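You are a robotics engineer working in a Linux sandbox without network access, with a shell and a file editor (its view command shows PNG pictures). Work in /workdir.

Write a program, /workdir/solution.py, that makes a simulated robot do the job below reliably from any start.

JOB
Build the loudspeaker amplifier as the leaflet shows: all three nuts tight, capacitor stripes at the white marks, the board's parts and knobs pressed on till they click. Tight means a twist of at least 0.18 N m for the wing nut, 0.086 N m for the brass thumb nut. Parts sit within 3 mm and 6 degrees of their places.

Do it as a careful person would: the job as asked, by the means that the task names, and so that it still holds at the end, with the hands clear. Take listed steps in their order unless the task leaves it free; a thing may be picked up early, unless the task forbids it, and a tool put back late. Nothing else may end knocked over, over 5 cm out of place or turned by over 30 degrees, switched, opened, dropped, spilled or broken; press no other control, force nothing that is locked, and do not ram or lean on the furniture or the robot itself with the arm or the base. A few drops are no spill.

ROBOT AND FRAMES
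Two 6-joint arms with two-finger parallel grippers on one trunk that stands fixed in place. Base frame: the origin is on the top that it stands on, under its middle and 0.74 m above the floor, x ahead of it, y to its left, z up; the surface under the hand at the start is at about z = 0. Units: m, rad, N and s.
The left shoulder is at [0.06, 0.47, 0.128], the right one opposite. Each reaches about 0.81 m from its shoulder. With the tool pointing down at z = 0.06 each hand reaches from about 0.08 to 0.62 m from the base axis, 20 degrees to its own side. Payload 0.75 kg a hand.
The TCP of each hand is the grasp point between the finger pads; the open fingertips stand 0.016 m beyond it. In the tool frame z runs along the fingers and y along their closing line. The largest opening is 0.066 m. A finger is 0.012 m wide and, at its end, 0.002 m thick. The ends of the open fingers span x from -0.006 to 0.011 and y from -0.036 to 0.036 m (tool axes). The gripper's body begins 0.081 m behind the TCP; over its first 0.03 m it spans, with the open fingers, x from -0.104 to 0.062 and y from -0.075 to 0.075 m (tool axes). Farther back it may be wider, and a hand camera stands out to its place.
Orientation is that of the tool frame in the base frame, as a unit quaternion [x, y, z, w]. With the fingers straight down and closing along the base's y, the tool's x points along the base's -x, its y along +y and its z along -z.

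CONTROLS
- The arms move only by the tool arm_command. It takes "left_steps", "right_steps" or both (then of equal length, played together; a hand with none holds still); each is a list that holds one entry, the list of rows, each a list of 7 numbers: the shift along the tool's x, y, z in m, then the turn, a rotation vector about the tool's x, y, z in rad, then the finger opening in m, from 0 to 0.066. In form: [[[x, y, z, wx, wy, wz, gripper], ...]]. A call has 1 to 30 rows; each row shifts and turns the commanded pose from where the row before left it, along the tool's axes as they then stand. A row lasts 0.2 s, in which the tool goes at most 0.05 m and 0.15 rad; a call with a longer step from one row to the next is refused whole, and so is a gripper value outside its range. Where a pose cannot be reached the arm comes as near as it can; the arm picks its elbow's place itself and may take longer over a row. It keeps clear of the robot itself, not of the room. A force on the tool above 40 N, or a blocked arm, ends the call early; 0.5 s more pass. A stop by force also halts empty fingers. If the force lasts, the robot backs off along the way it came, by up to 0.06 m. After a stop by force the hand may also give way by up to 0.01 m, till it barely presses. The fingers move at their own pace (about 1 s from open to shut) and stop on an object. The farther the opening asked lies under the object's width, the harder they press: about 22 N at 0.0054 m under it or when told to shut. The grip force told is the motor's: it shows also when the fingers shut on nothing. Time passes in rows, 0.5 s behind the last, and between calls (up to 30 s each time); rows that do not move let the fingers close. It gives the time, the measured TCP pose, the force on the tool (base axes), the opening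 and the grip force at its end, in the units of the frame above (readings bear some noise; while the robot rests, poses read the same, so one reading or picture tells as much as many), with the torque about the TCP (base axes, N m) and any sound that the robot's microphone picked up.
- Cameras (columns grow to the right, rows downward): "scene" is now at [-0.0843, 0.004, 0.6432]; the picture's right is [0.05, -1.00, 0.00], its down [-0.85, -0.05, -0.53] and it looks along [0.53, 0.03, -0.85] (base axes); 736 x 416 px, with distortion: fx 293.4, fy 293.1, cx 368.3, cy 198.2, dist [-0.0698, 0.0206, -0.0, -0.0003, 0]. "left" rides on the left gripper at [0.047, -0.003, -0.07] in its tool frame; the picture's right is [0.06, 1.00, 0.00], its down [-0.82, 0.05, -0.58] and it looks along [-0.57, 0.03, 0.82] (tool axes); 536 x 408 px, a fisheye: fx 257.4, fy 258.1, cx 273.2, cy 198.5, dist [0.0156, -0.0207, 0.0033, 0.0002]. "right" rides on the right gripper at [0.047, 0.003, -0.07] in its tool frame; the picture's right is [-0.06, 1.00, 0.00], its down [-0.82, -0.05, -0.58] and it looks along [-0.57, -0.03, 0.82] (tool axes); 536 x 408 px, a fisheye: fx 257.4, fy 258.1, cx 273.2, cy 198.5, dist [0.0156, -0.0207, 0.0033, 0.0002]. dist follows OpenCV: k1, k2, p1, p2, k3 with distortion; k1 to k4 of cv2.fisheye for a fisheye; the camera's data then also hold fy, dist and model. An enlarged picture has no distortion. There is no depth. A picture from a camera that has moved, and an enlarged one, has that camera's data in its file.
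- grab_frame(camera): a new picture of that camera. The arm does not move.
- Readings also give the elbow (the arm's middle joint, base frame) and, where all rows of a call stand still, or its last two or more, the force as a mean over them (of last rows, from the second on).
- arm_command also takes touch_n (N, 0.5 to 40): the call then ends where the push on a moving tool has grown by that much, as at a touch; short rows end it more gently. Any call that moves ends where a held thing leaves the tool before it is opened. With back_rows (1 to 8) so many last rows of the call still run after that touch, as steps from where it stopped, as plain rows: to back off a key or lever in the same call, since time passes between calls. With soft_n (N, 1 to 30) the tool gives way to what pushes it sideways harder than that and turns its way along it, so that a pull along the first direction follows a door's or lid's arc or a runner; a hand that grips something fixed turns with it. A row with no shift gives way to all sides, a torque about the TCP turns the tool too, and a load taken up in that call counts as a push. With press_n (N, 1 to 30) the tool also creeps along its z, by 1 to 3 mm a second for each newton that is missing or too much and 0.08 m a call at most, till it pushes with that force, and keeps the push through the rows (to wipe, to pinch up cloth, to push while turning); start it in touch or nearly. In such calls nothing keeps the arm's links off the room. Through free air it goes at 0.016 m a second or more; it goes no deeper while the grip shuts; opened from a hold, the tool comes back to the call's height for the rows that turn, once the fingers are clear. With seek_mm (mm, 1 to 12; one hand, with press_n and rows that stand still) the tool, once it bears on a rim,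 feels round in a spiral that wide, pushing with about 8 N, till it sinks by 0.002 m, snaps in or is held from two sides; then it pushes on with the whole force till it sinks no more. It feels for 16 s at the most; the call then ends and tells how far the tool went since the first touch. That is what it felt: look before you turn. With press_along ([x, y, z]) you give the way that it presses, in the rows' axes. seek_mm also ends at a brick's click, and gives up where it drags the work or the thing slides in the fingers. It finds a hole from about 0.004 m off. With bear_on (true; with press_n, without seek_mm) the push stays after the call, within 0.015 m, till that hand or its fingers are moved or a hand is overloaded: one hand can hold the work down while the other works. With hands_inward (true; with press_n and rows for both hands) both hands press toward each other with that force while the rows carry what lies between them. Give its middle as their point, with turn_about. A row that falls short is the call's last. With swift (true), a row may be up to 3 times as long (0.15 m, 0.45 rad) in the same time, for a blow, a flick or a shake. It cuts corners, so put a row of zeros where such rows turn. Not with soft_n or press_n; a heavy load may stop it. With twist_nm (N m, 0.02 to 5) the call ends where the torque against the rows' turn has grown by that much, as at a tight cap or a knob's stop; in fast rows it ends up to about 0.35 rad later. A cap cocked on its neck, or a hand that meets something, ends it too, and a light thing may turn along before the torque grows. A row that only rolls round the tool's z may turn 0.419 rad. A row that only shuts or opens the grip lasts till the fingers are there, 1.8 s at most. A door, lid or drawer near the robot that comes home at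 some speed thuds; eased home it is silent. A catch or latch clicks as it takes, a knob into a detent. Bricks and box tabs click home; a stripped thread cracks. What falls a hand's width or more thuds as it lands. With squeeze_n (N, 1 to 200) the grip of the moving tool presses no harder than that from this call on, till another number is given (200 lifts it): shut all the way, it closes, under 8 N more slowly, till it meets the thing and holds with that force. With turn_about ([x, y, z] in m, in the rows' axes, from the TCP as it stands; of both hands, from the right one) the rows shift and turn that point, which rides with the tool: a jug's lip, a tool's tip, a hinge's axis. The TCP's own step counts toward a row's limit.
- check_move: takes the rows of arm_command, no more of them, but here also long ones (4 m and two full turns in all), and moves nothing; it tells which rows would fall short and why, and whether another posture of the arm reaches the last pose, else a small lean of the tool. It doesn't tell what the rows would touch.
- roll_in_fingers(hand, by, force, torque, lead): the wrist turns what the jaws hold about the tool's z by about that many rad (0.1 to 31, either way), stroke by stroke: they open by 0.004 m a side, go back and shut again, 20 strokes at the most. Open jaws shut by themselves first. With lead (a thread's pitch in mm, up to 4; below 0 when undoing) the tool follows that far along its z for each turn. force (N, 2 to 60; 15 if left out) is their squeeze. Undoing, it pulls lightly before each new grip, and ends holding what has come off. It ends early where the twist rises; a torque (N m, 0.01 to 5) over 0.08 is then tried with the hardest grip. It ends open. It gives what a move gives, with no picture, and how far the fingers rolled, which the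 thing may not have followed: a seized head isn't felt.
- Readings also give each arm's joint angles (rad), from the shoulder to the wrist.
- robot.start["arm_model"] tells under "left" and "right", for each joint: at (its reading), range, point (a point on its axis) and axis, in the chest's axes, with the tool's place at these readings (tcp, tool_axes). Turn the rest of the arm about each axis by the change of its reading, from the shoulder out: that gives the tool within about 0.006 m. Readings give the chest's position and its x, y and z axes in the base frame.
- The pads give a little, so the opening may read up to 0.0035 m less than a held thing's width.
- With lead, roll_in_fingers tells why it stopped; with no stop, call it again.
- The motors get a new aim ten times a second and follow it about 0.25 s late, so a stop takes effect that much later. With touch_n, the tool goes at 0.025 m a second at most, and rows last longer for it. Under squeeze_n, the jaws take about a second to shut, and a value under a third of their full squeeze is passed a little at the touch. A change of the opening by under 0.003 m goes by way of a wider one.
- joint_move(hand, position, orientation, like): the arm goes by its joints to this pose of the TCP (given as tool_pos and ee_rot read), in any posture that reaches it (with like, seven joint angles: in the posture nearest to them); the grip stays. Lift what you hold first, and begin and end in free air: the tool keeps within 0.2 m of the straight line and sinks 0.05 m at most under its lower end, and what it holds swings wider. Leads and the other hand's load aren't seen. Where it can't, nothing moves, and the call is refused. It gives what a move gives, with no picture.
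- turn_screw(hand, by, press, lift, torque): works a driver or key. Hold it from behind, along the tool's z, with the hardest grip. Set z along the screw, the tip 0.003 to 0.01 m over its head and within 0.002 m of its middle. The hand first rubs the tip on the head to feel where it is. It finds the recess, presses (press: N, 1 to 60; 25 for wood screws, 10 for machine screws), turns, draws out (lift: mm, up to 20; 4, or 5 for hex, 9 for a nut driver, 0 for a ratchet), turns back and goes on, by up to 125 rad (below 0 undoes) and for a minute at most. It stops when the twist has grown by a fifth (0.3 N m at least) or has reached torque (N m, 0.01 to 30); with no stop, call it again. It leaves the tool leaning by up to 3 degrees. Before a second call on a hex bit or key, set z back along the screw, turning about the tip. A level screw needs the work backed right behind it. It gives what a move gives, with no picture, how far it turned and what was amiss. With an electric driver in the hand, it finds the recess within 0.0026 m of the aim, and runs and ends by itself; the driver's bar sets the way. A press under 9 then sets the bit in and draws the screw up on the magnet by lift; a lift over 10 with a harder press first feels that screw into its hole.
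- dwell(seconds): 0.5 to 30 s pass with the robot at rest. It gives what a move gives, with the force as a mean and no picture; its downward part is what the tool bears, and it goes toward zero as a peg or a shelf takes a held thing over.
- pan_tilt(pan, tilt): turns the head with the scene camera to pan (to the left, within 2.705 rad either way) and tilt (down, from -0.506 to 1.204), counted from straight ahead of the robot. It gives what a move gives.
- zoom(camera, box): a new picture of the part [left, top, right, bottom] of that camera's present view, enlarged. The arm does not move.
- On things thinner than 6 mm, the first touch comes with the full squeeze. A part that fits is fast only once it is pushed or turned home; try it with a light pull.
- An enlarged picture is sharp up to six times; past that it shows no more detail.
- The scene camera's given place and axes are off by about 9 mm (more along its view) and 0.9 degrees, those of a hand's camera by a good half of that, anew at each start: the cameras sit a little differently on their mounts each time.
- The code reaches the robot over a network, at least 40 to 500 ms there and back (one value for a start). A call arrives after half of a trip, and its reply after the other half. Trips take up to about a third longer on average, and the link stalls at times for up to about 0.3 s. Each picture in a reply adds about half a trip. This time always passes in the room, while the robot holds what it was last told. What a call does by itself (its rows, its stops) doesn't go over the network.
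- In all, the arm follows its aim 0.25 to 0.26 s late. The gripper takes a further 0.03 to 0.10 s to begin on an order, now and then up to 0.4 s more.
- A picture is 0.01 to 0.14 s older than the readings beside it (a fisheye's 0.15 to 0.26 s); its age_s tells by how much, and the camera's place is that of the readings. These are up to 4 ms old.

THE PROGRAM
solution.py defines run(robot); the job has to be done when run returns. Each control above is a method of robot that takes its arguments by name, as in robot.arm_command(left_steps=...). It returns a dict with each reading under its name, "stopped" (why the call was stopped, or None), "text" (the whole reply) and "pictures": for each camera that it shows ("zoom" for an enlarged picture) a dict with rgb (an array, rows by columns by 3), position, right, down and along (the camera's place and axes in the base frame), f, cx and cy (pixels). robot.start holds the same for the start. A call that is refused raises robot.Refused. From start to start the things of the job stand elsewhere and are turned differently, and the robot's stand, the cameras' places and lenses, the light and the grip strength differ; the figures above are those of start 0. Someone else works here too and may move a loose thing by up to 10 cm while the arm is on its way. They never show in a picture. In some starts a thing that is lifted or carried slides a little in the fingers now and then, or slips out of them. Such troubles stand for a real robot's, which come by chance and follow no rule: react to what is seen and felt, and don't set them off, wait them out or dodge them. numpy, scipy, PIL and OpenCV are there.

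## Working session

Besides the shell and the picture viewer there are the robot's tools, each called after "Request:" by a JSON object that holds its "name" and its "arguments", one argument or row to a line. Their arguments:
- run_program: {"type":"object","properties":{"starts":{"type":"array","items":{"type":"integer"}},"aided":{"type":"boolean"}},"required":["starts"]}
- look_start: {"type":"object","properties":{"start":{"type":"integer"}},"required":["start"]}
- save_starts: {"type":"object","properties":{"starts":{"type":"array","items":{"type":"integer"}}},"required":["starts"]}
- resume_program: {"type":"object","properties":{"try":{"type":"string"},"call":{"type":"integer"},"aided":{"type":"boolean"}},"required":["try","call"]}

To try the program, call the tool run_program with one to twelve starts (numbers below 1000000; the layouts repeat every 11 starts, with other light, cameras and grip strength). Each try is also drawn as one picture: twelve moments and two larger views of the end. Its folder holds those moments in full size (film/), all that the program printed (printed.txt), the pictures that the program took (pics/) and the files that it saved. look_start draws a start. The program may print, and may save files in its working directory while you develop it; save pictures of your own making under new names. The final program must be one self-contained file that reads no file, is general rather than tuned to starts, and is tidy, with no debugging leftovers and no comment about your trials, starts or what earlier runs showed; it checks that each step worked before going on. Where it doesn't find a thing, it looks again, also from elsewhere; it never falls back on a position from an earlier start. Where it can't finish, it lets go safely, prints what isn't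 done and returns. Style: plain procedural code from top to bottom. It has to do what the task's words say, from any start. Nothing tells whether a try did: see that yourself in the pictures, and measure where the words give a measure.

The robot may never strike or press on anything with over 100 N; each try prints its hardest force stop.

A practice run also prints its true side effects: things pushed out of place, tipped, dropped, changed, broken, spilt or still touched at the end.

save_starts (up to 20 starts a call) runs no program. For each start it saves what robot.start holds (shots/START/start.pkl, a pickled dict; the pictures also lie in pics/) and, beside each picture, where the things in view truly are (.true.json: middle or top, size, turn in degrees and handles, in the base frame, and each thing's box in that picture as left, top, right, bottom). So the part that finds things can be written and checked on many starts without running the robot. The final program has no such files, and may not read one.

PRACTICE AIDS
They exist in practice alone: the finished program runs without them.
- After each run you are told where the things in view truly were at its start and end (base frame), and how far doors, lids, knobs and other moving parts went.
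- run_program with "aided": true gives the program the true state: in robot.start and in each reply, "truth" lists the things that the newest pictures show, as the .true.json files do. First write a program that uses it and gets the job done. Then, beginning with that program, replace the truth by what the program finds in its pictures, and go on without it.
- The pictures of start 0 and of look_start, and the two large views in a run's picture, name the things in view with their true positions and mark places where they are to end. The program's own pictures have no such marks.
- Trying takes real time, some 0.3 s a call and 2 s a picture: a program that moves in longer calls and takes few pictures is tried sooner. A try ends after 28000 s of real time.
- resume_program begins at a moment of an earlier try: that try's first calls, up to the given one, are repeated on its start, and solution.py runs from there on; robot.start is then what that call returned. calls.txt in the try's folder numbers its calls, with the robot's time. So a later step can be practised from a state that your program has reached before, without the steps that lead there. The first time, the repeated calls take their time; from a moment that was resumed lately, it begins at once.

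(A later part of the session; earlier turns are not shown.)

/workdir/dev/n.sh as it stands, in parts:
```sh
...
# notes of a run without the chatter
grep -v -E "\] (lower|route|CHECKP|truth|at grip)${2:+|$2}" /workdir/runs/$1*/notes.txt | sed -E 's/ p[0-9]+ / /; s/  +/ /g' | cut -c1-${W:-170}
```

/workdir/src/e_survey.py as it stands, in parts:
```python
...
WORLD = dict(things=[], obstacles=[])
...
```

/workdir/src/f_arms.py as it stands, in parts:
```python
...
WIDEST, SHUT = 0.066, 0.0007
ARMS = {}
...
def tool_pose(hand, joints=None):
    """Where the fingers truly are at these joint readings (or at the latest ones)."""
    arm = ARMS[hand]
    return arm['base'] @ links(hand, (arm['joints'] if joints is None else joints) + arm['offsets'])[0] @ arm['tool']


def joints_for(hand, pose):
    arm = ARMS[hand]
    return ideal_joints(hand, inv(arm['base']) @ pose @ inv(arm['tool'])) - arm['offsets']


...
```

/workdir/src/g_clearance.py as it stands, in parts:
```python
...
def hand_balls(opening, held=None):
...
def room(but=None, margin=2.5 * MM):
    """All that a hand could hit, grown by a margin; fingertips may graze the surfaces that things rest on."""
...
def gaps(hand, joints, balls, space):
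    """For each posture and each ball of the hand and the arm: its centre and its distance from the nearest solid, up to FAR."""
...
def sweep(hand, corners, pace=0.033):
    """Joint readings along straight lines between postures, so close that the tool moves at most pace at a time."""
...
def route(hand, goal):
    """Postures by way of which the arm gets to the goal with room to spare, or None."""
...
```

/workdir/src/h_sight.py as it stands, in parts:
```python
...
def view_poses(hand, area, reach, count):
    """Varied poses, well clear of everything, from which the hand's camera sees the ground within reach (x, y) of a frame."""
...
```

Request:
{"name": "run_program", "arguments": {
  "starts": [110,111,112,113,114,115,116,117,118,119,120],
  "aided": true
}}

```text
start 110: the program ran to its end; ended at 2657 s after 1399 calls; force stops 0; side effects: none; picture: runs/021_start110/film.png
truly, at the start (base frame, m): amplifier chassis middle [0.375, -0.003, 0.028], turned -1.0 degrees; rubber pad middle [0.374, 0.428, 0.022], turned -67.0 degrees; ring transformer middle [0.454, 0.132, 0.015], turned 179.0 degrees; clamp disc middle [0.412, 0.34, 0.022], turned -67.0 degrees; green amplifier board middle [0.224, 0.225, 0.024], turned -133.0 degrees; white spacer middle [0.391, 0.108, 0.006], turned -73.0 degrees; white spacer middle [0.367, -0.101, 0.006], turned 85.0 degrees; white spacer middle [0.398, -0.182, 0.02], turned -150.0 degrees; white spacer middle [0.53, -0.193, 0.006], turned 69.0 degrees; wing nut middle [0.275, -0.247, 0.023], turned -90.0 degrees; brass thumb nut middle [0.278, -0.121, 0.021], turned -94.0 degrees; blue filter capacitor middle [0.465, -0.152, 0.011], turned 89.0 degrees; brass thumb nut middle [0.275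, -0.195, 0.021], turned -90.0 degrees; blue filter capacitor middle [0.493, -0.21, 0.018], turned -150.0 degrees; black heat sink middle [0.163, -0.329, 0.007], turned -100.0 degrees; red tone card middle [0.365, -0.156, 0.025], turned -90.0 degrees
truly, at the end (base frame, m): amplifier chassis middle [0.374, -0.005, 0.028], turned -1.0 degrees; rubber pad middle [0.283, -0.003, 0.009], turned -127.0 degrees; ring transformer middle [0.284, -0.003, 0.026], turned 148.0 degrees; clamp disc middle [0.284, -0.004, 0.042], turned -129.0 degrees; green amplifier board middle [0.424, -0.006, 0.031], turned -1.0 degrees; white spacer middle [0.359, 0.041, 0.014], turned -99.0 degrees; white spacer middle [0.489, -0.054, 0.014], turned -94.0 degrees; white spacer middle [0.356, -0.051, 0.014], turned -116.0 degrees; wing nut middle [0.284, -0.003, 0.052], turned -37.0 degrees; brass thumb nut middle [0.353, -0.01, 0.03], turned -51.0 degrees; blue filter capacitor middle [0.381, 0.025, 0.035], turned -1.0 degrees; brass thumb nut middle [0.357, -0.051, 0.029], turned -13.0 degrees; blue filter capacitor middle [0.38, -0.004, 0.035], turned -1.0 degrees; black heat sink middle [0.437, 0.036, 0.035], turned 179.0 degrees; red tone card middle [0.469, -0.001, 0.042], turned -1.0 degrees; orange blade fuse middle [0.392, -0.039, 0.034], turned 179.0 degrees
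Not done: thumb nut

start 111: the program ran to its end; ended at 2401 s after 1483 calls; force stops 0; side effects: none; picture: runs/021_start111/film.png
truly, at the start (base frame, m): amplifier chassis middle [0.202, 0.058, 0.028], turned -90.0 degrees; rubber pad middle [0.442, 0.38, 0.022], turned -102.0 degrees; ring transformer middle [0.343, 0.262, 0.023], turned -5.0 degrees; clamp disc middle [0.422, 0.286, 0.022], turned -102.0 degrees; green amplifier board middle [0.263, 0.37, 0.029], turned -102.0 degrees; white spacer middle [0.14, -0.149, 0.006], turned 107.0 degrees; white spacer middle [0.149, -0.179, 0.006], turned 82.0 degrees; white spacer middle [0.401, -0.352, 0.006], turned 174.0 degrees; white spacer middle [0.374, 0.051, 0.006], turned -20.0 degrees; wing nut middle [0.25, -0.236, 0.023], turned -67.0 degrees; brass thumb nut middle [0.085, 0.0, 0.007], turned 147.0 degrees; blue filter capacitor middle [0.368, -0.037, 0.018], turned 150.0 degrees; brass thumb nut middle [0.292, -0.19, 0.021], turned -92.0 degrees; blue filter capacitor middle [0.427, -0.194, 0.026], turned -92.0 degrees; black heat sink middle [0.071, -0.24, 0.007], turned 126.0 degrees; red tone card middle [0.383, -0.153, 0.025], turned -92.0 degrees
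truly, at the end (base frame, m): amplifier chassis middle [0.201, 0.057, 0.028], turned -89.0 degrees; rubber pad middle [0.198, 0.147, 0.009], turned -145.0 degrees; ring transformer middle [0.198, 0.148, 0.026], turned -25.0 degrees; clamp disc middle [0.198, 0.147, 0.042], turned -163.0 degrees; green amplifier board middle [0.202, 0.006, 0.031], turned -89.0 degrees; white spacer middle [0.158, -0.06, 0.014], turned 113.0 degrees; white spacer middle [0.249, -0.058, 0.014], turned -136.0 degrees; white spacer middle [0.246, 0.074, 0.014], turned -29.0 degrees; wing nut middle [0.199, 0.147, 0.052], turned -122.0 degrees; brass thumb nut middle [0.249, -0.058, 0.029], turned -166.0 degrees; blue filter capacitor middle [0.202, 0.05, 0.034], turned -89.0 degrees; brass thumb nut middle [0.154, 0.072, 0.029], turned -7.0 degrees; blue filter capacitor middle [0.231, 0.051, 0.035], turned -89.0 degrees; black heat sink middle [0.244, -0.005, 0.035], turned -89.0 degrees; red tone card middle [0.209, -0.038, 0.043], turned -89.0 degrees; orange blade fuse middle [0.296, -0.202, 0.017], turned -43.0 degrees
Stopped: the fuse does not go on
Not done: fuse, red knob, black knob

start 112: the program ran to its end; ended at 2190 s after 1249 calls; force stops 0; side effects: none; picture: runs/021_start112/film.png
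truly, at the start (base frame, m): amplifier chassis middle [0.301, -0.002, 0.028], turned 1.0 degrees; rubber pad middle [0.336, 0.305, 0.022], turned -101.0 degrees; ring transformer middle [0.552, 0.369, 0.015], turned 33.0 degrees; clamp disc middle [0.319, 0.21, 0.022], turned -101.0 degrees; green amplifier board middle [0.035, 0.245, 0.021], turned 42.0 degrees; white spacer middle [0.476, 0.131, 0.006], turned 47.0 degrees; white spacer middle [0.188, -0.331, 0.006], turned 179.0 degrees; white spacer middle [0.428, -0.161, 0.006], turned -103.0 degrees; white spacer middle [0.158, -0.213, 0.006], turned -32.0 degrees; wing nut middle [0.263, -0.263, 0.023], turned 69.0 degrees; brass thumb nut middle [0.239, -0.129, 0.021], turned 30.0 degrees; blue filter capacitor middle [0.475, -0.065, 0.018], turned -94.0 degrees; brass thumb nut middle [0.258, -0.19, 0.021], turned -88.0 degrees; blue filter capacitor middle [0.466, -0.22, 0.018], turned -43.0 degrees; black heat sink middle [0.351, -0.329, 0.007], turned 72.0 degrees; red tone card middle [0.346, -0.147, 0.025], turned -88.0 degrees
truly, at the end (base frame, m): amplifier chassis middle [0.3, -0.004, 0.028], turned 0.0 degrees; rubber pad middle [0.211, -0.005, 0.009], turned -144.0 degrees; ring transformer middle [0.21, -0.003, 0.026], turned -41.0 degrees; clamp disc middle [0.21, -0.004, 0.042], turned -163.0 degrees; green amplifier board middle [0.351, -0.003, 0.031], turned 0.0 degrees; white spacer middle [0.284, 0.042, 0.014], turned 126.0 degrees; white spacer middle [0.284, -0.05, 0.014], turned -43.0 degrees; wing nut middle [0.21, -0.004, 0.052], turned -95.0 degrees; brass thumb nut middle [0.284, -0.05, 0.029], turned 17.0 degrees; blue filter capacitor middle [0.307, -0.002, 0.035],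 turned 0.0 degrees; brass thumb nut middle [0.501, 0.012, 0.008], turned -29.0 degrees; blue filter capacitor middle [0.307, 0.027, 0.034], turned 0.0 degrees; black heat sink middle [0.363, 0.039, 0.035], turned -180.0 degrees; red tone card middle [0.395, 0.003, 0.042], turned -180.0 degrees; orange blade fuse middle [0.319, -0.037, 0.035], turned 0.0 degrees; red knob middle [0.35, -0.041, 0.039], turned 19.0 degrees
Not done: thumb nut

start 113: the program ran to its end; ended at 98 s after 42 calls; force stops 0; side effects: none; picture: runs/021_start113/film.png
truly, at the start (base frame, m): amplifier chassis middle [0.305, 0.057, 0.028], turned -85.0 degrees; rubber pad middle [0.443, 0.358, 0.022], turned -90.0 degrees; ring transformer middle [0.584, 0.399, 0.015], turned 93.0 degrees; clamp disc middle [0.443, 0.262, 0.022], turned -90.0 degrees; green amplifier board middle [0.226, 0.304, 0.03], turned -107.0 degrees; white spacer middle [0.469, 0.025, 0.006], turned -175.0 degrees; white spacer middle [0.421, -0.031, 0.006], turned -16.0 degrees; white spacer middle [0.514, -0.327, 0.006], turned -118.0 degrees; white spacer middle [0.181, -0.047, 0.006], turned 84.0 degrees; wing nut middle [0.18, -0.274, 0.009], turned -180.0 degrees; brass thumb nut middle [0.093, -0.046, 0.007], turned -11.0 degrees; blue filter capacitor middle [0.41, -0.143, 0.026], turned -90.0 degrees; brass thumb nut middle [0.275, -0.184, 0.021], turned -22.0 degrees; blue filter capacitor middle [0.41, -0.195, 0.026], turned -90.0 degrees; black heat sink middle [0.123, -0.144, 0.007], turned 105.0 degrees; red tone card middle [0.365, -0.156, 0.025], turned -90.0 degrees
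truly, at the end (base frame, m): amplifier chassis middle [0.305, 0.057, 0.028], turned -85.0 degrees; rubber pad middle [0.443, 0.358, 0.022], turned -90.0 degrees; ring transformer middle [0.584, 0.399, 0.015], turned 93.0 degrees; clamp disc middle [0.443, 0.262, 0.022], turned -90.0 degrees; green amplifier board middle [0.226, 0.304, 0.03], turned -107.0 degrees; white spacer middle [0.469, 0.025, 0.006], turned -175.0 degrees; white spacer middle [0.421, -0.031, 0.006], turned -16.0 degrees; white spacer middle [0.514, -0.327, 0.006], turned -118.0 degrees; white spacer middle [0.181, -0.047, 0.006], turned 84.0 degrees; wing nut middle [0.18, -0.274, 0.009], turned -180.0 degrees; brass thumb nut middle [0.093, -0.046, 0.007], turned -11.0 degrees; blue filter capacitor middle [0.41, -0.143, 0.026], turned -90.0 degrees; brass thumb nut middle [0.275, -0.184, 0.021], turned -22.0 degrees; blue filter capacitor middle [0.41, -0.195, 0.026], turned -90.0 degrees; black heat sink middle [0.123, -0.144, 0.007], turned 105.0 degrees; red tone card middle [0.365, -0.156, 0.025], turned -90.0 degrees
Stopped: there is no clear way for the arm
Not done: pad, transformer, disc, wing nut, spacer, board, thumb nut, capacitor, sink, card, fuse, red knob, black knob

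start 114: the program ran to its end; ended at 115 s after 45 calls; force stops 0; side effects: none; picture: runs/021_start114/film.png
truly, at the start (base frame, m): amplifier chassis middle [0.291, 0.113, 0.028], turned -3.0 degrees; rubber pad middle [0.389, 0.364, 0.022], turned -88.0 degrees; ring transformer middle [0.321, 0.313, 0.023], turned -88.0 degrees; clamp disc middle [0.393, 0.268, 0.022], turned -88.0 degrees; green amplifier board middle [0.106, 0.276, 0.021], turned 4.0 degrees; white spacer middle [0.529, -0.141, 0.006], turned 31.0 degrees; white spacer middle [0.328, -0.273, 0.006], turned 37.0 degrees; white spacer middle [0.073, 0.078, 0.006], turned 83.0 degrees; white spacer middle [0.204, -0.007, 0.006], turned -67.0 degrees; wing nut middle [0.303, -0.205, 0.023], turned 117.0 degrees; brass thumb nut middle [0.231, -0.095, 0.021], turned -81.0 degrees; blue filter capacitor middle [0.475, -0.012, 0.018], turned -6.0 degrees; brass thumb nut middle [0.285, -0.165, 0.021], turned -23.0 degrees; blue filter capacitor middle [0.469, -0.09, 0.018], turned 163.0 degrees; black heat sink middle [0.116, -0.069, 0.007], turned 68.0 degrees; red tone card middle [0.365, -0.106, 0.025], turned -90.0 degrees
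truly, at the end (base frame, m): amplifier chassis middle [0.291, 0.113, 0.028], turned -3.0 degrees; rubber pad middle [0.389, 0.364, 0.022], turned -88.0 degrees; ring transformer middle [0.321, 0.313, 0.023], turned -88.0 degrees; clamp disc middle [0.393, 0.268, 0.022], turned -88.0 degrees; green amplifier board middle [0.106, 0.276, 0.021], turned 4.0 degrees; white spacer middle [0.529, -0.141, 0.006], turned 31.0 degrees; white spacer middle [0.328, -0.273, 0.006], turned 37.0 degrees; white spacer middle [0.073, 0.078, 0.006], turned 83.0 degrees; white spacer middle [0.204, -0.007, 0.006], turned -67.0 degrees; wing nut middle [0.303, -0.205, 0.023], turned 117.0 degrees; brass thumb nut middle [0.231, -0.095, 0.021], turned -81.0 degrees; blue filter capacitor middle [0.475, -0.012, 0.018], turned -6.0 degrees; brass thumb nut middle [0.285, -0.165, 0.021], turned -23.0 degrees; blue filter capacitor middle [0.469, -0.09, 0.018], turned 163.0 degrees; black heat sink middle [0.116, -0.069, 0.007], turned 68.0 degrees; red tone card middle [0.365, -0.106, 0.025], turned -90.0 degrees
Stopped: there is no clear way for the arm
Not done: pad, transformer, disc, wing nut, spacer, board, thumb nut, capacitor, sink, card, fuse, red knob, black knob

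start 115: the program ran to its end; ended at 142 s after 65 calls; force stops 0; side effects: none; picture: runs/021_start115/film.png
truly, at the start (base frame, m): amplifier chassis middle [0.289, 0.029, 0.028], turned 176.0 degrees; rubber pad middle [0.443, 0.356, 0.022], turned -90.0 degrees; ring transformer middle [0.562, 0.359, 0.015], turned -58.0 degrees; clamp disc middle [0.443, 0.26, 0.022], turned -90.0 degrees; green amplifier board middle [0.198, 0.218, 0.022], turned 53.0 degrees; white spacer middle [0.341, -0.191, 0.02], turned 120.0 degrees; white spacer middle [0.128, -0.299, 0.006], turned 126.0 degrees; white spacer middle [0.032, -0.102, 0.006], turned -148.0 degrees; white spacer middle [0.411, -0.192, 0.02], turned -44.0 degrees; wing nut middle [0.251, -0.286, 0.009], turned 64.0 degrees; brass thumb nut middle [0.265, -0.134, 0.021], turned -92.0 degrees; blue filter capacitor middle [0.4, -0.139, 0.026], turned -92.0 degrees; brass thumb nut middle [0.263, -0.186, 0.021], turned -92.0 degrees; blue filter capacitor middle [0.488, -0.058, 0.018], turned -70.0 degrees; black heat sink middle [0.416, -0.3, 0.007], turned 166.0 degrees; red tone card middle [0.354, -0.15, 0.025], turned -92.0 degrees
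truly, at the end (base frame, m): amplifier chassis middle [0.289, 0.029, 0.028], turned 176.0 degrees; rubber pad middle [0.443, 0.356, 0.022], turned -90.0 degrees; ring transformer middle [0.562, 0.359, 0.015], turned -58.0 degrees; clamp disc middle [0.443, 0.26, 0.022], turned -90.0 degrees; green amplifier board middle [0.198, 0.218, 0.022], turned 53.0 degrees; white spacer middle [0.341, -0.191, 0.02], turned 120.0 degrees; white spacer middle [0.128, -0.299, 0.006], turned 126.0 degrees; white spacer middle [0.032, -0.102, 0.006], turned -148.0 degrees; white spacer middle [0.411, -0.192, 0.02], turned -44.0 degrees; wing nut middle [0.251, -0.286, 0.009], turned 64.0 degrees; brass thumb nut middle [0.265, -0.134, 0.021], turned -92.0 degrees; blue filter capacitor middle [0.4, -0.139, 0.026], turned -92.0 degrees; brass thumb nut middle [0.263, -0.186, 0.021], turned -92.0 degrees; blue filter capacitor middle [0.488, -0.058, 0.018], turned -70.0 degrees; black heat sink middle [0.416, -0.3, 0.007], turned 166.0 degrees; red tone card middle [0.354, -0.15, 0.025], turned -92.0 degrees
Stopped: there is no clear way for the arm
Not done: pad, transformer, disc, wing nut, spacer, board, thumb nut, capacitor, sink, card, fuse, red knob, black knob

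start 116: the program ran to its end; ended at 2822 s after 2085 calls; force stops 0; side effects: none; picture: runs/021_start116/film.png
truly, at the start (base frame, m): amplifier chassis middle [0.259, 0.022, 0.028], turned 3.0 degrees; rubber pad middle [0.416, 0.341, 0.022], turned -94.0 degrees; ring transformer middle [0.332, 0.361, 0.023], turned 167.0 degrees; clamp disc middle [0.409, 0.245, 0.022], turned -94.0 degrees; green amplifier board middle [0.199, 0.269, 0.029], turned 179.0 degrees; white spacer middle [0.145, 0.18, 0.006], turned 132.0 degrees; white spacer middle [0.19, -0.249, 0.006], turned -79.0 degrees; white spacer middle [0.127, -0.08, 0.006], turned -127.0 degrees; white spacer middle [0.16, -0.088, 0.006], turned -107.0 degrees; wing nut middle [0.249, -0.302, 0.009], turned -42.0 degrees; brass thumb nut middle [0.232, -0.125, 0.021], turned -172.0 degrees; blue filter capacitor middle [0.461, -0.119, 0.018], turned 13.0 degrees; brass thumb nut middle [0.275, -0.195, 0.021], turned -90.0 degrees; blue filter capacitor middle [0.486, -0.166, 0.018], turned -34.0 degrees; black heat sink middle [0.448, -0.03, 0.007], turned -141.0 degrees; red tone card middle [0.365, -0.156, 0.025], turned -90.0 degrees
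truly, at the end (base frame, m): amplifier chassis middle [0.258, 0.024, 0.028], turned 3.0 degrees; rubber pad middle [0.168, 0.018, 0.009], turned -149.0 degrees; ring transformer middle [0.168, 0.019, 0.026], turned 112.0 degrees; clamp disc middle [0.167, 0.019, 0.042], turned -134.0 degrees; green amplifier board middle [0.199, 0.269, 0.029], turned 179.0 degrees; white spacer middle [0.371, 0.076, 0.014], turned 179.0 degrees; white spacer middle [0.371, 0.076, 0.026], turned -162.0 degrees; white spacer middle [0.244, -0.024, 0.014], turned -138.0 degrees; white spacer middle [0.376, -0.016, 0.014], turned -127.0 degrees; wing nut middle [0.168, 0.018, 0.052], turned 110.0 degrees; brass thumb nut middle [0.232, -0.125, 0.021], turned -172.0 degrees; blue filter capacitor middle [0.461, -0.119, 0.018], turned 13.0 degrees; brass thumb nut middle [0.275, -0.195, 0.021], turned -90.0 degrees; blue filter capacitor middle [0.486, -0.166, 0.018], turned -34.0 degrees; black heat sink middle [0.448, -0.03, 0.007], turned -141.0 degrees; red tone card middle [0.365, -0.156, 0.025], turned -90.0 degrees
Stopped: the spacer does not go on
Not done: spacer, board, thumb nut, capacitor, sink, card, fuse, red knob, black knob

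start 117: the program ran to its end; ended at 1817 s after 1047 calls; force stops 0; side effects: none; picture: runs/021_start117/film.png
truly, at the start (base frame, m): amplifier chassis middle [0.275, 0.055, 0.028], turned -90.0 degrees; rubber pad middle [0.357, 0.417, 0.022], turned -70.0 degrees; ring transformer middle [0.438, 0.08, 0.015], turned 155.0 degrees; clamp disc middle [0.39, 0.326, 0.022], turned -70.0 degrees; green amplifier board middle [0.198, 0.29, 0.029], turned -87.0 degrees; white spacer middle [0.321, -0.196, 0.02], turned 130.0 degrees; white spacer middle [0.549, -0.235, 0.006], turned -129.0 degrees; white spacer middle [0.475, -0.263, 0.006], turned 145.0 degrees; wing nut middle [0.243, -0.297, 0.009], turned 77.0 degrees; brass thumb nut middle [0.125, -0.071, 0.007], turned -115.0 degrees; blue filter capacitor middle [0.432, -0.082, 0.011], turned -3.0 degrees; brass thumb nut middle [0.241, -0.187, 0.021], turned 163.0 degrees; blue filter capacitor middle [0.462, -0.194, 0.011], turned 89.0 degrees; black heat sink middle [0.085, -0.17, 0.007], turned -3.0 degrees; red tone card middle [0.365, -0.156, 0.025], turned -90.0 degrees; orange blade fuse middle [0.376, -0.026, 0.003], turned -85.0 degrees
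truly, at the end (base frame, m): amplifier chassis middle [0.27, 0.054, 0.028], turned -90.0 degrees; rubber pad middle [0.269, 0.145, 0.009], turned -107.0 degrees; ring transformer middle [0.269, 0.145, 0.026], turned 137.0 degrees; clamp disc middle [0.269, 0.145, 0.042], turned -134.0 degrees; green amplifier board middle [0.27, 0.004, 0.031], turned -90.0 degrees; white spacer middle [0.225, -0.061, 0.014], turned 133.0 degrees; white spacer middle [0.316, -0.062, 0.014], turned -165.0 degrees; wing nut middle [0.27, 0.144, 0.052], turned -157.0 degrees; brass thumb nut middle [0.317, -0.061, 0.029], turned -142.0 degrees; blue filter capacitor middle [0.271, 0.048, 0.035], turned -90.0 degrees; brass thumb nut middle [0.224, 0.07, 0.029], turned -126.0 degrees; blue filter capacitor middle [0.3, 0.048, 0.035], turned -90.0 degrees; black heat sink middle [0.312, -0.008, 0.035], turned 90.0 degrees; red tone card middle [0.276, -0.04, 0.042], turned -90.0 degrees; orange blade fuse middle [0.236, 0.037, 0.035], turned -90.0 degrees; red knob middle [0.232, 0.005, 0.039], turned -60.0 degrees
The amplifier is built.

start 118: the program ran to its end; ended at 2387 s after 1477 calls; force stops 0; side effects: none; picture: runs/021_start118/film.png
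truly, at the start (base frame, m): amplifier chassis middle [0.28, 0.08, 0.028], turned 178.0 degrees; rubber pad middle [0.44, 0.335, 0.022], turned -92.0 degrees; ring transformer middle [0.409, 0.48, 0.015], turned 148.0 degrees; clamp disc middle [0.437, 0.239, 0.022], turned -92.0 degrees; green amplifier board middle [0.161, 0.309, 0.021], turned 52.0 degrees; white spacer middle [0.396, -0.141, 0.02], turned -76.0 degrees; white spacer middle [0.326, -0.233, 0.02], turned 19.0 degrees; white spacer middle [0.207, -0.306, 0.006], turned -156.0 degrees; white spacer middle [0.064, -0.244, 0.006], turned 103.0 degrees; wing nut middle [0.275, -0.247, 0.023], turned -90.0 degrees; brass thumb nut middle [0.228, -0.169, 0.021], turned 85.0 degrees; blue filter capacitor middle [0.458, -0.054, 0.018], turned 13.0 degrees; brass thumb nut middle [0.275, -0.195, 0.021], turned -90.0 degrees; blue filter capacitor middle [0.474, -0.195, 0.011], turned 91.0 degrees; black heat sink middle [0.117, -0.198, 0.007], turned -116.0 degrees; red tone card middle [0.365, -0.156, 0.025], turned -90.0 degrees
truly, at the end (base frame, m): amplifier chassis middle [0.276, 0.07, 0.028], turned -177.0 degrees; rubber pad middle [0.366, 0.076, 0.009], turned -117.0 degrees; ring transformer middle [0.366, 0.075, 0.026], turned 150.0 degrees; clamp disc middle [0.367, 0.075, 0.042], turned -149.0 degrees; green amplifier board middle [0.227, 0.067, 0.031], turned -177.0 degrees; white spacer middle [0.288, 0.109, 0.014], turned -133.0 degrees; white spacer middle [0.295, 0.025, 0.014], turned 40.0 degrees; white spacer middle [0.163, 0.019, 0.014], turned 97.0 degrees; wing nut middle [0.366, 0.076, 0.052], turned 31.0 degrees; brass thumb nut middle [0.29, 0.117, 0.029], turned 118.0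 degrees; blue filter capacitor middle [0.272, 0.039, 0.035], turned -177.0 degrees; brass thumb nut middle [0.163, 0.018, 0.029], turned 32.0 degrees; blue filter capacitor middle [0.271, 0.068, 0.035], turned -177.0 degrees; black heat sink middle [0.217, 0.024, 0.035], turned -177.0 degrees; red tone card middle [0.183, 0.058, 0.042], turned 4.0 degrees; orange blade fuse middle [0.409, -0.195, 0.017], turned 103.0 degrees
Stopped: the fuse does not go on
Not done: fuse, red knob, black knob

start 119: the program ran to its end; ended at 2121 s after 1239 calls; force stops 0; side effects: none; picture: runs/021_start119/film.png
truly, at the start (base frame, m): amplifier chassis middle [0.288, 0.147, 0.028], turned -91.0 degrees; rubber pad middle [0.416, 0.519, 0.022], turned -82.0 degrees; ring transformer middle [0.608, 0.489, 0.015], turned -31.0 degrees; clamp disc middle [0.429, 0.424, 0.022], turned -82.0 degrees; green amplifier board middle [0.251, 0.449, 0.029], turned -82.0 degrees; white spacer middle [0.119, -0.17, 0.006], turned 27.0 degrees; white spacer middle [0.215, -0.036, 0.02], turned 89.0 degrees; white spacer middle [0.058, 0.066, 0.006], turned 73.0 degrees; white spacer middle [0.188, 0.187, 0.006], turned 55.0 degrees; wing nut middle [0.236, -0.243, 0.009], turned -150.0 degrees; brass thumb nut middle [0.234, -0.07, 0.021], turned -47.0 degrees; blue filter capacitor middle [0.41, -0.043, 0.026], turned -90.0 degrees; brass thumb nut middle [0.165, -0.099, 0.007], turned 66.0 degrees; blue filter capacitor middle [0.41, -0.095, 0.026], turned -90.0 degrees; black heat sink middle [0.446, 0.21, 0.007], turned -158.0 degrees; red tone card middle [0.365, -0.056, 0.025], turned -90.0 degrees
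truly, at the end (base frame, m): amplifier chassis middle [0.286, 0.148, 0.028], turned -91.0 degrees; rubber pad middle [0.288, 0.238, 0.009], turned -129.0 degrees; ring transformer middle [0.287, 0.238, 0.026], turned -91.0 degrees; clamp disc middle [0.288, 0.238, 0.042], turned -124.0 degrees; green amplifier board middle [0.286, 0.098, 0.031], turned -91.0 degrees; white spacer middle [0.238, 0.033, 0.014], turned 29.0 degrees; white spacer middle [0.329, 0.031, 0.014], turned 76.0 degrees; white spacer middle [0.24, 0.165, 0.014], turned 64.0 degrees; wing nut middle [0.288, 0.238, 0.052], turned 83.0 degrees; brass thumb nut middle [0.33, 0.031, 0.029], turned 69.0 degrees; blue filter capacitor middle [0.287, 0.142, 0.035], turned -91.0 degrees; brass thumb nut middle [0.24, 0.165, 0.029], turned -92.0 degrees; blue filter capacitor middle [0.316, 0.141, 0.035], turned -91.0 degrees; black heat sink middle [0.327, 0.085, 0.035], turned -91.0 degrees; red tone card middle [0.291, 0.054, 0.042], turned -92.0 degrees; orange blade fuse middle [0.252, 0.131, 0.035], turned -91.0 degrees
Not done: spacer

start 120: the program ran to its end; ended at 2158 s after 1542 calls; force stops 0; side effects: none; picture: runs/021_start120/film.png
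truly, at the start (base frame, m): amplifier chassis middle [0.298, 0.057, 0.028], turned -74.0 degrees; rubber pad middle [0.429, 0.387, 0.022], turned -88.0 degrees; ring transformer middle [0.561, 0.357, 0.015], turned 85.0 degrees; clamp disc middle [0.432, 0.291, 0.022], turned -88.0 degrees; green amplifier board middle [0.234, 0.313, 0.029], turned 13.0 degrees; white spacer middle [0.469, 0.066, 0.006], turned 12.0 degrees; white spacer middle [0.3, -0.31, 0.006], turned 63.0 degrees; white spacer middle [0.478, -0.087, 0.006], turned -156.0 degrees; white spacer middle [0.5, -0.27, 0.006], turned 140.0 degrees; wing nut middle [0.19, -0.297, 0.009], turned 127.0 degrees; brass thumb nut middle [0.08, -0.01, 0.007], turned -119.0 degrees; blue filter capacitor middle [0.41, -0.143, 0.026], turned -90.0 degrees; brass thumb nut middle [0.212, -0.164, 0.021], turned -61.0 degrees; blue filter capacitor middle [0.41, -0.195, 0.026], turned -90.0 degrees; black heat sink middle [0.144, -0.063, 0.007], turned -6.0 degrees; red tone card middle [0.365, -0.156, 0.025], turned -90.0 degrees
truly, at the end (base frame, m): amplifier chassis middle [0.296, 0.057, 0.028], turned -75.0 degrees; rubber pad middle [0.272, 0.144, 0.009], turned -134.0 degrees; ring transformer middle [0.272, 0.145, 0.026], turned -95.0 degrees; clamp disc middle [0.272, 0.143, 0.042], turned -135.0 degrees; green amplifier board middle [0.308, 0.01, 0.031], turned -75.0 degrees; white spacer middle [0.336, 0.085, 0.014], turned 24.0 degrees; white spacer middle [0.371, -0.042, 0.014], turned 75.0 degrees; white spacer middle [0.282, -0.067, 0.014], turned 171.0 degrees; wing nut middle [0.272, 0.144, 0.052], turned -62.0 degrees; brass thumb nut middle [0.247, 0.061, 0.029], turned -96.0 degrees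; blue filter capacitor middle [0.297, 0.052, 0.034], turned -75.0 degrees; brass thumb nut middle [0.37, -0.043, 0.029], turned 22.0 degrees; blue filter capacitor middle [0.326, 0.06, 0.035], turned -75.0 degrees; black heat sink middle [0.352, 0.009, 0.035], turned 105.0 degrees; red tone card middle [0.325, -0.031, 0.043], turned -75.0 degrees; orange blade fuse middle [0.19, -0.007, 0.003], turned -15.0 degrees
Stopped: the fuse does not go on
Not done: spacer, fuse, red knob, black knob
```

```bash
cd /workdir; for s in 110 111 112 113 114 115 116 117 118 119 120; do echo "== $s $(tail -1 runs/021_start$s/notes.txt | cut -c1-28)"; grep -hE "TROUBLE|CRASH|GIVE UP|OVERTIME|FUMBLE|NOT FAST|no plan" runs/021_start$s/notes.txt | sed -E 's/ p[0-9]+ [0-9]+s [0-9]+m//; s/TROUBLE //' | cut -c1-110 | awk '{k=$0; sub(/^\[[0-9]+\] /,"",k); if (k in c) c[k]=c[k] " " $1; else {c[k]=$1; o[n++]=k}} END {for(i=0;i<n;i++) print "  " o[i] " " substr(c[o[i]],1,60)}'; done
```

```text
== 110 [1398 p454 2653s 87m] route 
  spacer the spacer is not where it was [393]
  NOT FAST spacer [473]
  thumb nut the thumb nut has not stayed on its seat [606]
  thumb nut the thumb nut is not where it was [746] [780] [944]
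  thumb nut the thumb nut is not to be found [890] [1054]
  GIVE UP thumb nut [1054]
  capacitor the capacitor is not where it was [1122]
== 111 [1482 p428 2398s 96m] route 
  thumb nut the thumb nut is not where it was [476]
  fuse the fuse does not rest as it was set down [871] [1082] [1233]
  FUMBLE [953] [973] [1016] [1037] [1134] [1151] [1311] [1329] [1372]
  fuse the fuse is not where it was [1177]
== 112 [1248 p398 2185s 78m] route 
  thumb nut the thumb nut has not stayed on its seat [661]
  no plan thumb nut [ 0.49 -0.    0.01] [0 0] [291 107] 16 [685]
  thumb nut no hand gets at the thumb nut [685] [708] [971]
  no plan thumb nut [0.49 0.   0.01] [0 0] [291 107] 16 [708]
  thumb nut the thumb nut is not to be found [808] [913]
  no plan thumb nut [0.5  0.01 0.01] [0 0] [291 107] 16 [971]
  GIVE UP thumb nut [971]
== 113 [40 p28 89s 5m] route left 2
== 114 [43 p29 104s 5m] route left 
== 115 [63 p38 132s 6m] route right
== 116 [2084 p615 2817s 96m] route 
  NOT FAST spacer [503] [529] [608] [639] [665] [694] [720] [747] [771] [795] 
  spacer the spacer is not where it was [531] [1951] [2040] [2081]
  spacer the spacer has not stayed on its seat [1925]
  no plan spacer [0.62 0.22 0.01] [0 0] [773 335] 16 [1949] [1975]
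  spacer no hand gets at the spacer [1975] [2014]
  no plan spacer [ 0.63 -0.22  0.01] [0 0] [773 335] 16 [2014]
== 117 [1046 p240 1812s 72m] route 
  capacitor the capacitor is not where it was [685]
== 118 [1476 p390 2383s 96m] route 
  FUMBLE [935] [954] [1000] [1017] [1063] [1081] [1155] [1171] [1187]
  fuse the fuse is not where it was [1106] [1229] [1406]
  fuse there is no clear way for the arm [1468]
== 119 [1238 p427 2115s 82m] route 
  transformer the transformer is not where it was [107]
  NOT FAST spacer [374] [464]
  spacer the spacer is not where it was [466]
  no plan spacer [0.01 0.06 0.01] [0 0] [370 240] 16 [525]
  spacer no hand gets at the spacer [525] [618] [675]
  spacer there is no clear way for the arm [550] [570] [592] [701]
  no plan spacer [ 0.61 -0.16  0.01] [0 0] [369 239] 16 [618]
  no plan spacer [0.53 0.22 0.01] [0 0] [369 239] 16 [675]
  GIVE UP spacer [701]
== 120 [1541 p512 2153s 96m] route 
  spacer the spacer has not stayed on its seat [421]
  no plan spacer [ 0.6  -0.12  0.01] [0 0] [398 270] 16 [445]
  spacer no hand gets at the spacer [445] [483] [507] [564] [588] [610] [641]
  no plan spacer [ 0.67 -0.1   0.  ] [0 0] [398 270] 16 [483]
  no plan spacer [ 0.62 -0.12  0.01] [0 0] [398 270] 16 [507]
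  no plan spacer [0.52 0.01 0.01] [0 0] [398 270] 16 [564]
  no plan spacer [ 0.63 -0.11  0.01] [0 0] [398 270] 16 [588]
  no plan spacer [ 0.53 -0.11  0.01] [0 0] [398 270] 16 [610]
  no plan spacer [ 0.51 -0.08  0.01] [0 0] [398 270] 16 [641]
  GIVE UP spacer [641]
  FUMBLE [1097] [1117] [1160] [1178] [1218] [1237] [1277] [1297] [134
```

```bash
cd /workdir && cat > dev/n.sh <<'E'
#!/bin/bash
# dev/n.sh RUN FROM TO [exclude]: notes of a run between two calls, without the chatter
awk -v a=${2:-0} -v b=${3:-99999} '{n=substr($1,2)+0; if (n>=a && n<=b) print}' /workdir/runs/$1*/notes.txt | grep -v -E "\] (CHECKP|at grip|lower|route|truth${4:+|$4})" | sed -E 's/^\[([0-9]+) p[0-9]+ [0-9]+s [0-9]+m\]/\1/; s/  +/ /g; s/\[ /[/g' | cut -c1-${W:-150}
E
for s in 113 114 115; do tail -5 runs/021_start$s/notes.txt | cut -c1-150; done
cat > dev/v1.py <<'E'
exec(open('dev/fake.py').read())
def loadstate(run,n=None):
    fs=sorted(glob.glob('/workdir/runs/%s*/state_*.pkl'%run))
    f=fs[-1] if n is None else [f for f in fs if int(f[-8:-4])<=n][-1]
    (w,a),c,extra=pickle.load(open(f,'rb'));WORLD.clear();WORLD.update(w);ARMS.clear();ARMS.update(a);return c
if __name__=='__main__' and sys.argv[0].endswith('v1.py'):
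  for s in (113,114,115):
    loadstate('021_start%d'%s)
    for h in ARMS:
        q=ARMS[h]['joints'];c,g=gaps(h,q[None],hand_balls(WIDEST),room(None,0.0))
        print(s,h,q,tool_pose(h)[:3,3],'gap',g.min(),len(ARMS[h]['views']),ARMS[h]['offsets'])
E
python3 dev/v1.py
```

```text
[37 p27 79s 4m] route left 2 7
[40 p28 89s 5m] view left 0.85 [ 0.2 -0.1 -0.7 -1.8  0.5 -2. ]
[40 p28 89s 5m] route left None -12
[40 p28 89s 5m] CHECKPOINT end
[40 p28 89s 5m] route left 2 10.1
[40 p28 91s 4m] route left 2 6.2
[43 p29 104s 5m] view left 0.89 [ 0.5 -0.3  0.4  0.6 -0.4  0.3]
[43 p29 104s 5m] route left None -12
[43 p29 104s 5m] CHECKPOINT end
[43 p29 104s 5m] route left 2 13
[61 p37 126s 5m] route right 2 13
[63 p38 132s 6m] view right 0.63 [-0.1 -0.1  1.1 -1.7 -0.8  0.7]
[63 p38 132s 6m] route right None -12
[63 p38 132s 6m] CHECKPOINT end
[63 p38 132s 6m] route right 2 13
113 left [-1.438  0.137  2.015  1.089  0.784  0.487] [0.23  0.066 0.118] gap 0.0329999982714653 5 [-0.004 -0.     0.007 -0.009 -0.002  0.009]
113 right [ 0.169 -0.412  1.705  0.008  1.856  0.175] [ 0.278 -0.431  0.309] gap 0.0329999982714653 0 [0. 0. 0. 0. 0. 0.]
114 left [-1.636 -0.106  2.231  1.01   0.756  1.738] [0.16  0.122 0.13 ] gap 0.0329999982714653 5 [ 0.042 -0.004  0.001 -0.083  0.034 -0.019]
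114 right [ 0.164 -0.409  1.707  0.007  1.849  0.171] [ 0.28  -0.432  0.308] gap 0.0329999982714653 0 [0. 0. 0. 0. 0. 0.]
115 left [-0.145 -0.367  1.672  0.027  1.854 -0.09 ] [0.278 0.43  0.309] gap 0.0329999982714653 8 [ 0.004 -0.003 -0.003 -0.018 -0.013 -0.05 ]
115 right [ 1.574 -0.107  2.235 -1.099  0.701 -0.882] [ 0.163 -0.101  0.142] gap 0.0329999982714653 4 [-0.01   0.    -0.001  0.023  0.001  0.003]
```

```bash
cd /workdir && cat > dev/v2.py <<'E'
exec(open('dev/v1.py').read())
for s in (113,114):
    loadstate('021_start%d'%s);h='left';a=ARMS[h];keep=dict(a)
    a.update(base=np.eye(4),offsets=np.zeros(6),tool=np.eye(4));WORLD['dice']=np.random.default_rng(0)
    P=view_poses(h,WORLD['chassis'],(0.11,0.05),9);a.update(keep)
    for p in P:
        q=joints_for(h,p);print(q.round(2),p[:3,3].round(2),route(h,q) is not None,NOTES[-1][2:])
    q=joints_for(h,P[5]);balls=hand_balls(WIDEST)
    for way in ([a['joints'],q],[a['joints'],a['joints']+[0,-.35,0,0,0,0],q+[0,-.35,0,0,0,0],q]):
        c,g=gaps(h,sweep(h,way,0.016),balls,room(None,0));i,k=np.unravel_index(g.argmin(),g.shape);print('worst',g.min(),i,len(g),c[i,k],balls[k] if k<len(balls) else 'arm')
E
python3 dev/v2.py
```

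```text
[-1.15  0.52  1.28 -0.1   0.88 -2.53] [ 0.27 -0.06  0.11] True (2, np.float64(13.0))
[-1.13  0.    2.1  -0.07  0.51 -2.05] [0.22 0.09 0.11] True (2, np.float64(13.0))
[-0.82 -0.06  2.2  -1.18  0.77 -0.58] [0.22 0.11 0.15] True (2, np.float64(5.1))
[-0.72  0.55  1.11 -0.5   1.82 -0.58] [0.32 0.12 0.16] True (2, np.float64(7.0))
[-1.44  0.14  2.01  1.08  0.79  0.48] [0.23 0.07 0.12] True (2, np.float64(13.0))
[-1.04  1.11  0.19  0.15  2.    0.82] [0.35 0.01 0.09] False (None, -12.0)
[-0.89 -0.03  2.04  0.31  0.44  1.9 ] [0.35 0.14 0.15] True (2, np.float64(13.0))
[-1.4   0.55  1.15  0.62  1.44  2.3 ] [ 0.25 -0.01  0.15] True (2, np.float64(13.0))
[-0.83  0.39  1.32 -0.21  1.07  2.79] [0.39 0.06 0.16] True (2, np.float64(13.0))
worst 0.0329999982714653 0 27 [0.147 0.088 0.201] [-0.012  0.    -0.125  0.036]
worst 0.0028411852121353123 9 49 [0.043 0.54  0.423] arm
[-0.4   0.3   1.65 -0.6   1.12 -2.87] [0.43 0.22 0.13] True (2, np.float64(10.0))
[-1.46  0.45  1.44  0.2   1.44 -2.53] [0.14 0.07 0.08] True (4, np.float64(13.0))
[-0.7   0.82  0.74 -0.36  1.78 -1.77] [0.41 0.1  0.12] True (2, np.float64(13.0))
[-1.28 -0.11  2.19  0.07  0.6  -1.56] [0.17 0.13 0.11] True (2, np.float64(9.1))
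[-0.68 -0.2   2.35 -1.1   0.75 -0.54] [0.25 0.18 0.15] True (2, np.float64(6.4))
[-1.64 -0.11  2.24  1.02  0.75  1.72] [0.16 0.12 0.13] True (2, np.float64(13.0))
[-0.82  1.    0.19  0.41  2.12  1.87] [0.46 0.15 0.16] False (None, -12.0)
[-0.61  0.23  1.61 -0.05  1.25  2.17] [0.4  0.23 0.13] True (2, np.float64(13.0))
[-1.38  0.55  1.16  0.7   1.43  2.31] [0.28 0.02 0.15] True (2, np.float64(13.0))
worst 0.0329999982714653 0 1 [0.084 0.179 0.214] [-0.012  0.    -0.125  0.036]
worst -0.02290261220932007 9 19 [0.059 0.617 0.397] arm
```

```bash
cd /workdir && dev/n.sh 021_start116 440 545 "seat chassis|look spacer|shut" | head -60
```

```text
441 tighten 0.235 14.9 13.2
446 look wing nut 0.406 0.911 [-0.59 0.11 -0.27 23.16 6.55 -522.87]
446 SEATED wing nut 0.406 [-0.56 0.18 -0.44] -52.6 True [('wing nut', [0.168, 0.018, 0.052], [0.044, 0.061], 109.0, 0)]
446 MOVE spacer right 7.8e-05 seat [0.24 -0.01 0.01] lean 0 w 0.012 None
455 in hand spacer 0.0831 159 [-0.38 -0.08 -0.01 -0.34 0.15 0.34] True
455 in hand spacer 0.4 159 [2.28 -0. -0.24 25.24 11.8 -7.54] True
457 in hand spacer 0.331 165 [0.18 -0.25 0.01 -1.69 -0.34 -3.79] False
457 in hand spacer 0.412 159 [-0.33 -0.02 0.73 -23.89 -10.57 -18.16] False
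462 offered [0.13 0.37 25.84 -0.52 -2.24 2.01]
464 sink 25.3 17.5
464 sunk [2.71 0.39 25.32]
466 sought [-0.46 -2.13 1.46]
468 sink 1.39 -2
473 SEATED spacer 0.815 [0.71 -0.31 1.5 ] -0.0109 True [('white spacer', [0.145, 0.18, 0.006], [0.0, 0.012], 132.0, 0), ('white spacer', [0.19, -0.249
473 MOVE spacer left 0.000163 seat [0.36 0.09 0.01] lean 0 w 0.012 None
483 in hand spacer 0.277 168 [-0.33 0.05 0.01 1.67 -1.89 -0.27] False
483 in hand spacer 0.331 176 [-0.35 0.08 0.26 3.33 100.3 -11.15] False
485 in hand spacer 0.222 168 [-0.36 0.08 0.01 0.54 -3.11 -0.38] False
485 in hand spacer 0.228 179 [0.28 0.01 -1.82 -3.4 -36.57 -1.7 ] False
493 offered [-0.31 0.43 24.07 2.21 -2.6 4.72]
495 sink 18.1 17.5
495 sunk [0.56 0.34 18.05]
496 sink 9.29 9.05
497 sink 3.7 3.05
498 sink -0.0222 -2
503 SEATED spacer 0.302 [0.34 -0.68 9.68] -0.00404 True [('white spacer', [0.372, 0.074, 0.014], [0.008, 0.02], 156.0, 0), ('white spacer', [0.19, -0.
503 NOT FAST spacer
503 MOVE spacer left 0.00018 seat [0.36 0.09 0.01] lean 0 w 0.012 None
512 in hand spacer 0.0225 172 [0.43 0.02 0.01 -0.05 0.01 0.13] False
512 in hand spacer 0.062 181 [-1.41 -0.09 0.74 -1.8 111.34 3.6 ] False
514 in hand spacer 0.0146 169 [-0.18 0.13 -0.01 0.58 0.36 0.77] False
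514 in hand spacer 0.044 182 [-1.24 -0.13 0.29 4.36 99.47 -7.74] False
520 offered [0.06 0.51 25.66 5.28 2.05 -3.79]
522 sink 18.3 17.5
522 sunk [-0.25 -0.11 18.26]
523 sink 10.7 9.26
524 sink 8.27 3.26
529 SEATED spacer 0.289 [0.24 -0.63 7.38] 0.0208 False [('white spacer', [0.371, 0.075, 0.014], [0.008, 0.02], 168.0, 0), ('white spacer', [0.19, -0.2
529 NOT FAST spacer
529 MOVE spacer left 0.00012 seat [0.36 0.09 0.01] lean 0 w 0.012 None
531 TROUBLE spacer the spacer is not where it was
```

```bash
cd /workdir && for s in 110 111 112 116 117 118 119 120; do echo "== $s"; grep -hE "MOVE spacer.* seat|offered|sunk|sought|SEATED spacer|MOVE board" runs/021_start$s/notes.txt | grep -v truth | awk '/MOVE spacer/{on=1} /MOVE board/{on=0} on' | sed -E 's/^\[([0-9]+) p[0-9]+ [0-9]+s [0-9]+m\]/\1/; s/  +/ /g; s/\[ /[/g; s/(True|False) \[\(.*/\1/; s/MOVE spacer (.)[a-z]+ [0-9.]+ seat \[[^]]*\] lean ([0-9.]+).*/\n\1 lean \2/; s/^[0-9]+ offered \[([^ ]+ [^ ]+ [^ ]+).*/off \1/; s/^[0-9]+ (sunk|sought|SEATED spacer)/\1/' | tr '\n' '|' | sed -E 's/\|[0-9]+ \|/\n/g' | cut -c1-200 | head -7; echo; done
```

```text
== 110
364 |r lean 0|off 0.29 -0.41 25.55|sunk [-0.22 0.01 18.16]|SEATED spacer 0.763 [1.05 -0.68 1.24] -0.0112 True
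l lean 0
l lean 0|off -0. 0.38 22.11|sunk [0.73 -0.02 15.2 ]|SEATED spacer 0.57 [0.11 -0.19 3.02] 0.0083 True
r lean 10|off 0.27 -0.59 19.09|sunk [0.55 0.31 18.67]|sought [0.79 -0.18 6.42]|SEATED spacer 0.301 [0.57 -1.32 5.97] -0.00136 False
r lean 10|off -0.38 -0.27 21.08|sunk [-0.1 0.07 14.49]|SEATED spacer 0.745 [0.12 0.01 1.39] -0.00505 True
r lean 35|off 0.01 -0.14 25.77|sunk [-0.39 0.24 19.86]|SEATED spacer 0.739 [0.72 0.5 1.37] 0.000424 True|

== 111
328 MOVE spacer right 7.43e-05 seat [0.16 -0.06 0.01] lean 0 w 0.012 None|off 0.85 0.03 21.51|sunk [-0.32 -0.84 14.2 ]|SEATED spacer 0.84 [0.48 -0.11 1.23] 0.000783 True
r lean 0|off -0.38 -1.13 25.39|sunk [-0.57 -0.26 20.91]|sought [-0.01 0.26 -0.68]|SEATED spacer 0.866 [-0.34 0.16 0.69] -0.00415 True
r lean 0|off -0.27 -0.31 25.16|sunk [-0.4 0.12 18.35]|SEATED spacer 0.87 [-0.11 -0.02 -0.33] -0.00826 True
l lean 0|off -0.13 0.58 20.42|sunk [0.36 0.11 14.93]|SEATED spacer 0.424 [0.13 -0.09 1.76] -0.000749 True|

== 112
302 |r lean 0|off 0.19 0.19 26.1|sunk [-0.13 -0.34 16.92]|SEATED spacer 0.777 [0.56 -0.25 1.24] 2.59e-05 True
r lean 0|off 0.18 0.1 21.68|sunk [0.42 0.02 19.67]|sought [2.13 -0.22 -1.75]|SEATED spacer 0.8 [0.16 -0.11 1.23] -0.0036 True
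l lean 0|off -0.42 0.21 20.05|sunk [0. -0.45 15.54]|SEATED spacer 0.396 [-0.1 -0.23 1.65] 0.000413 True
r lean 30|off -0.32 0.24 26.17|sunk [-0.31 0.57 17.79]|SEATED spacer 0.711 [0.36 -0.41 -0.4 ] 0.00107 False|

== 116
446 MOVE spacer right 7.8e-05 seat [0.24 -0.01 0.01] lean 0 w 0.012 None|off 0.13 0.37 25.84|sunk [2.71 0.39 25.32]|sought [-0.46 -2.13 1.46]|SEATED spacer 0.815 [0.71 -0.31 1.5 ] -0.0109 True
l lean 0|off -0.31 0.43 24.07|sunk [0.56 0.34 18.05]|SEATED spacer 0.302 [0.34 -0.68 9.68] -0.00404 True
l lean 0|off 0.06 0.51 25.66|sunk [-0.25 -0.11 18.26]|SEATED spacer 0.289 [0.24 -0.63 7.38] 0.0208 False
l lean 0
r lean 0|off 0.6 -0.07 22.34|sunk [-0.75 -1.2 15.18]|SEATED spacer 0.805 [-0.11 0.07 0.5 ] -0.00633 True
r lean 40|off 0.1 -0.27 24.64|sunk [-0. 0.35 18.59]|SEATED spacer 0.374 [0.38 1.77 10.46] -0.0159 False
l lean 0|off -0.88 0.71 25.48|sunk [-0.6 -0.07 22.04]|sought [2.19 0.33 9.69]|SEATED spacer 0.4 [1.11 -1.13 18.81] 0.0437 False

== 117
328 |r lean 0|off 0.24 0.46 24.8|sunk [-0.76 -0.73 19.02]|SEATED spacer 0.815 [0.1 -0.2 -1.09] -0.00801 True
r lean 0|off 0.03 0.53 21.63|sunk [1.51 1.04 20. ]|sought [-1.05 -0.75 0.2 ]|SEATED spacer 0.739 [0.11 0.09 1.63] -0.000468 True
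r lean 5|off 1.04 2.07 30.14|sunk [2.55 2.15 25.12]|sought [0.17 -1.29 1.11]|SEATED spacer 0.316 [0.8 -1.61 -0.3 ] 0.0162 True
r lean 15|off -0.13 -0.43 18.3|sunk [-0.5 -0.27 15.2 ]|SEATED spacer 0.602 [-0.18 0.19 0.62] 0.000136 True|

== 118
339 MOVE spacer right 6.85e-05 seat [0.17 0.03 0.01] lean 0 w 0.012 None|off 0.32 0.55 23.67|sunk [0.75 0.08 19.45]|SEATED spacer 0.479 [-0.24 0.25 1.32] -0.00917 True
r lean 0|off 0.31 -0.29 20.41|sunk [-0.86 -0.1 14.12]|SEATED spacer 0.35 [0.31 -0.21 0.67] 0.000357 False
r lean 10|off -0.62 0.01 22.53|sunk [0.79 0.5 19.83]|sought [-3.1 -0.02 0.23]|SEATED spacer 0.313 [0.09 0.05 1.04] -0.0135 True
r lean 20|off -0.35 -0.54 25.79|sunk [0.64 -0. 22.68]|sought [-5.45 -3.37 -1.44]|SEATED spacer 0.453 [3.05 -1.6 -7.56] 0.0196 True|

== 119
346 |l lean 0|off 0.04 -0.11 25.63|sunk [0.72 0.38 17.62]|SEATED spacer 0.31 [0.31 -0.63 7.3 ] 0.00236 True|374 MOVE spacer left 1.34e-05 seat [0.26 0.16 0.01] lean 0 w 0.012 None
l lean 18.2
l lean 35.2
l lean 9.84|off 0.09 0.15 25.75|sunk [0.38 0.28 18.13]|SEATED spacer 0.387 [-0.27 -0.09 -0.11] -0.000106 True
r lean 0|off 0.54 -0.61 21.76|sunk [-0.63 -0.97 14.67]|SEATED spacer 0.652 [0.05 -0.01 0.73] 0.00312 True
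l lean 0|off 0.92 0.09 25.37|sunk [-0.32 0.32 17.46]|SEATED spacer 0.312 [0.02 -0.8 6.85] 0.000119 True|464 MOVE spacer left 1.79e-05 seat [0.35 0.02 0.01] lean 0 w 0.012 None
l lean 10|off 0.2 -0.22 21.82|sunk [-0.11 0.15 12.92]|SEATED spacer 0.617 [-0.04 -0.99 0.63] -0.00153 True

== 120
310 |r lean 0|off 0.01 0.46 20.25|sunk [0.4 -0.37 15.46]|SEATED spacer 0.577 [0.54 -0.35 0.5 ] 0.00165 True
r lean 0|off 0.23 -0.08 25.56|sunk [0.15 -0.43 17.85]|SEATED spacer 0.691 [0.26 -0.01 2.03] -0.000146 True
l lean 5|off -0.08 -0.47 20.96|sunk [0.45 -0.75 12.77]|SEATED spacer 0.491 [-0.17 -0.24 0.94] 0.00439 True
r lean 0|off 0.33 -0.26 24.04|sunk [0.1 -0.64 18.62]|SEATED spacer 0.332 [4.32 -5.22 -4.81] 0.0152 True|
```

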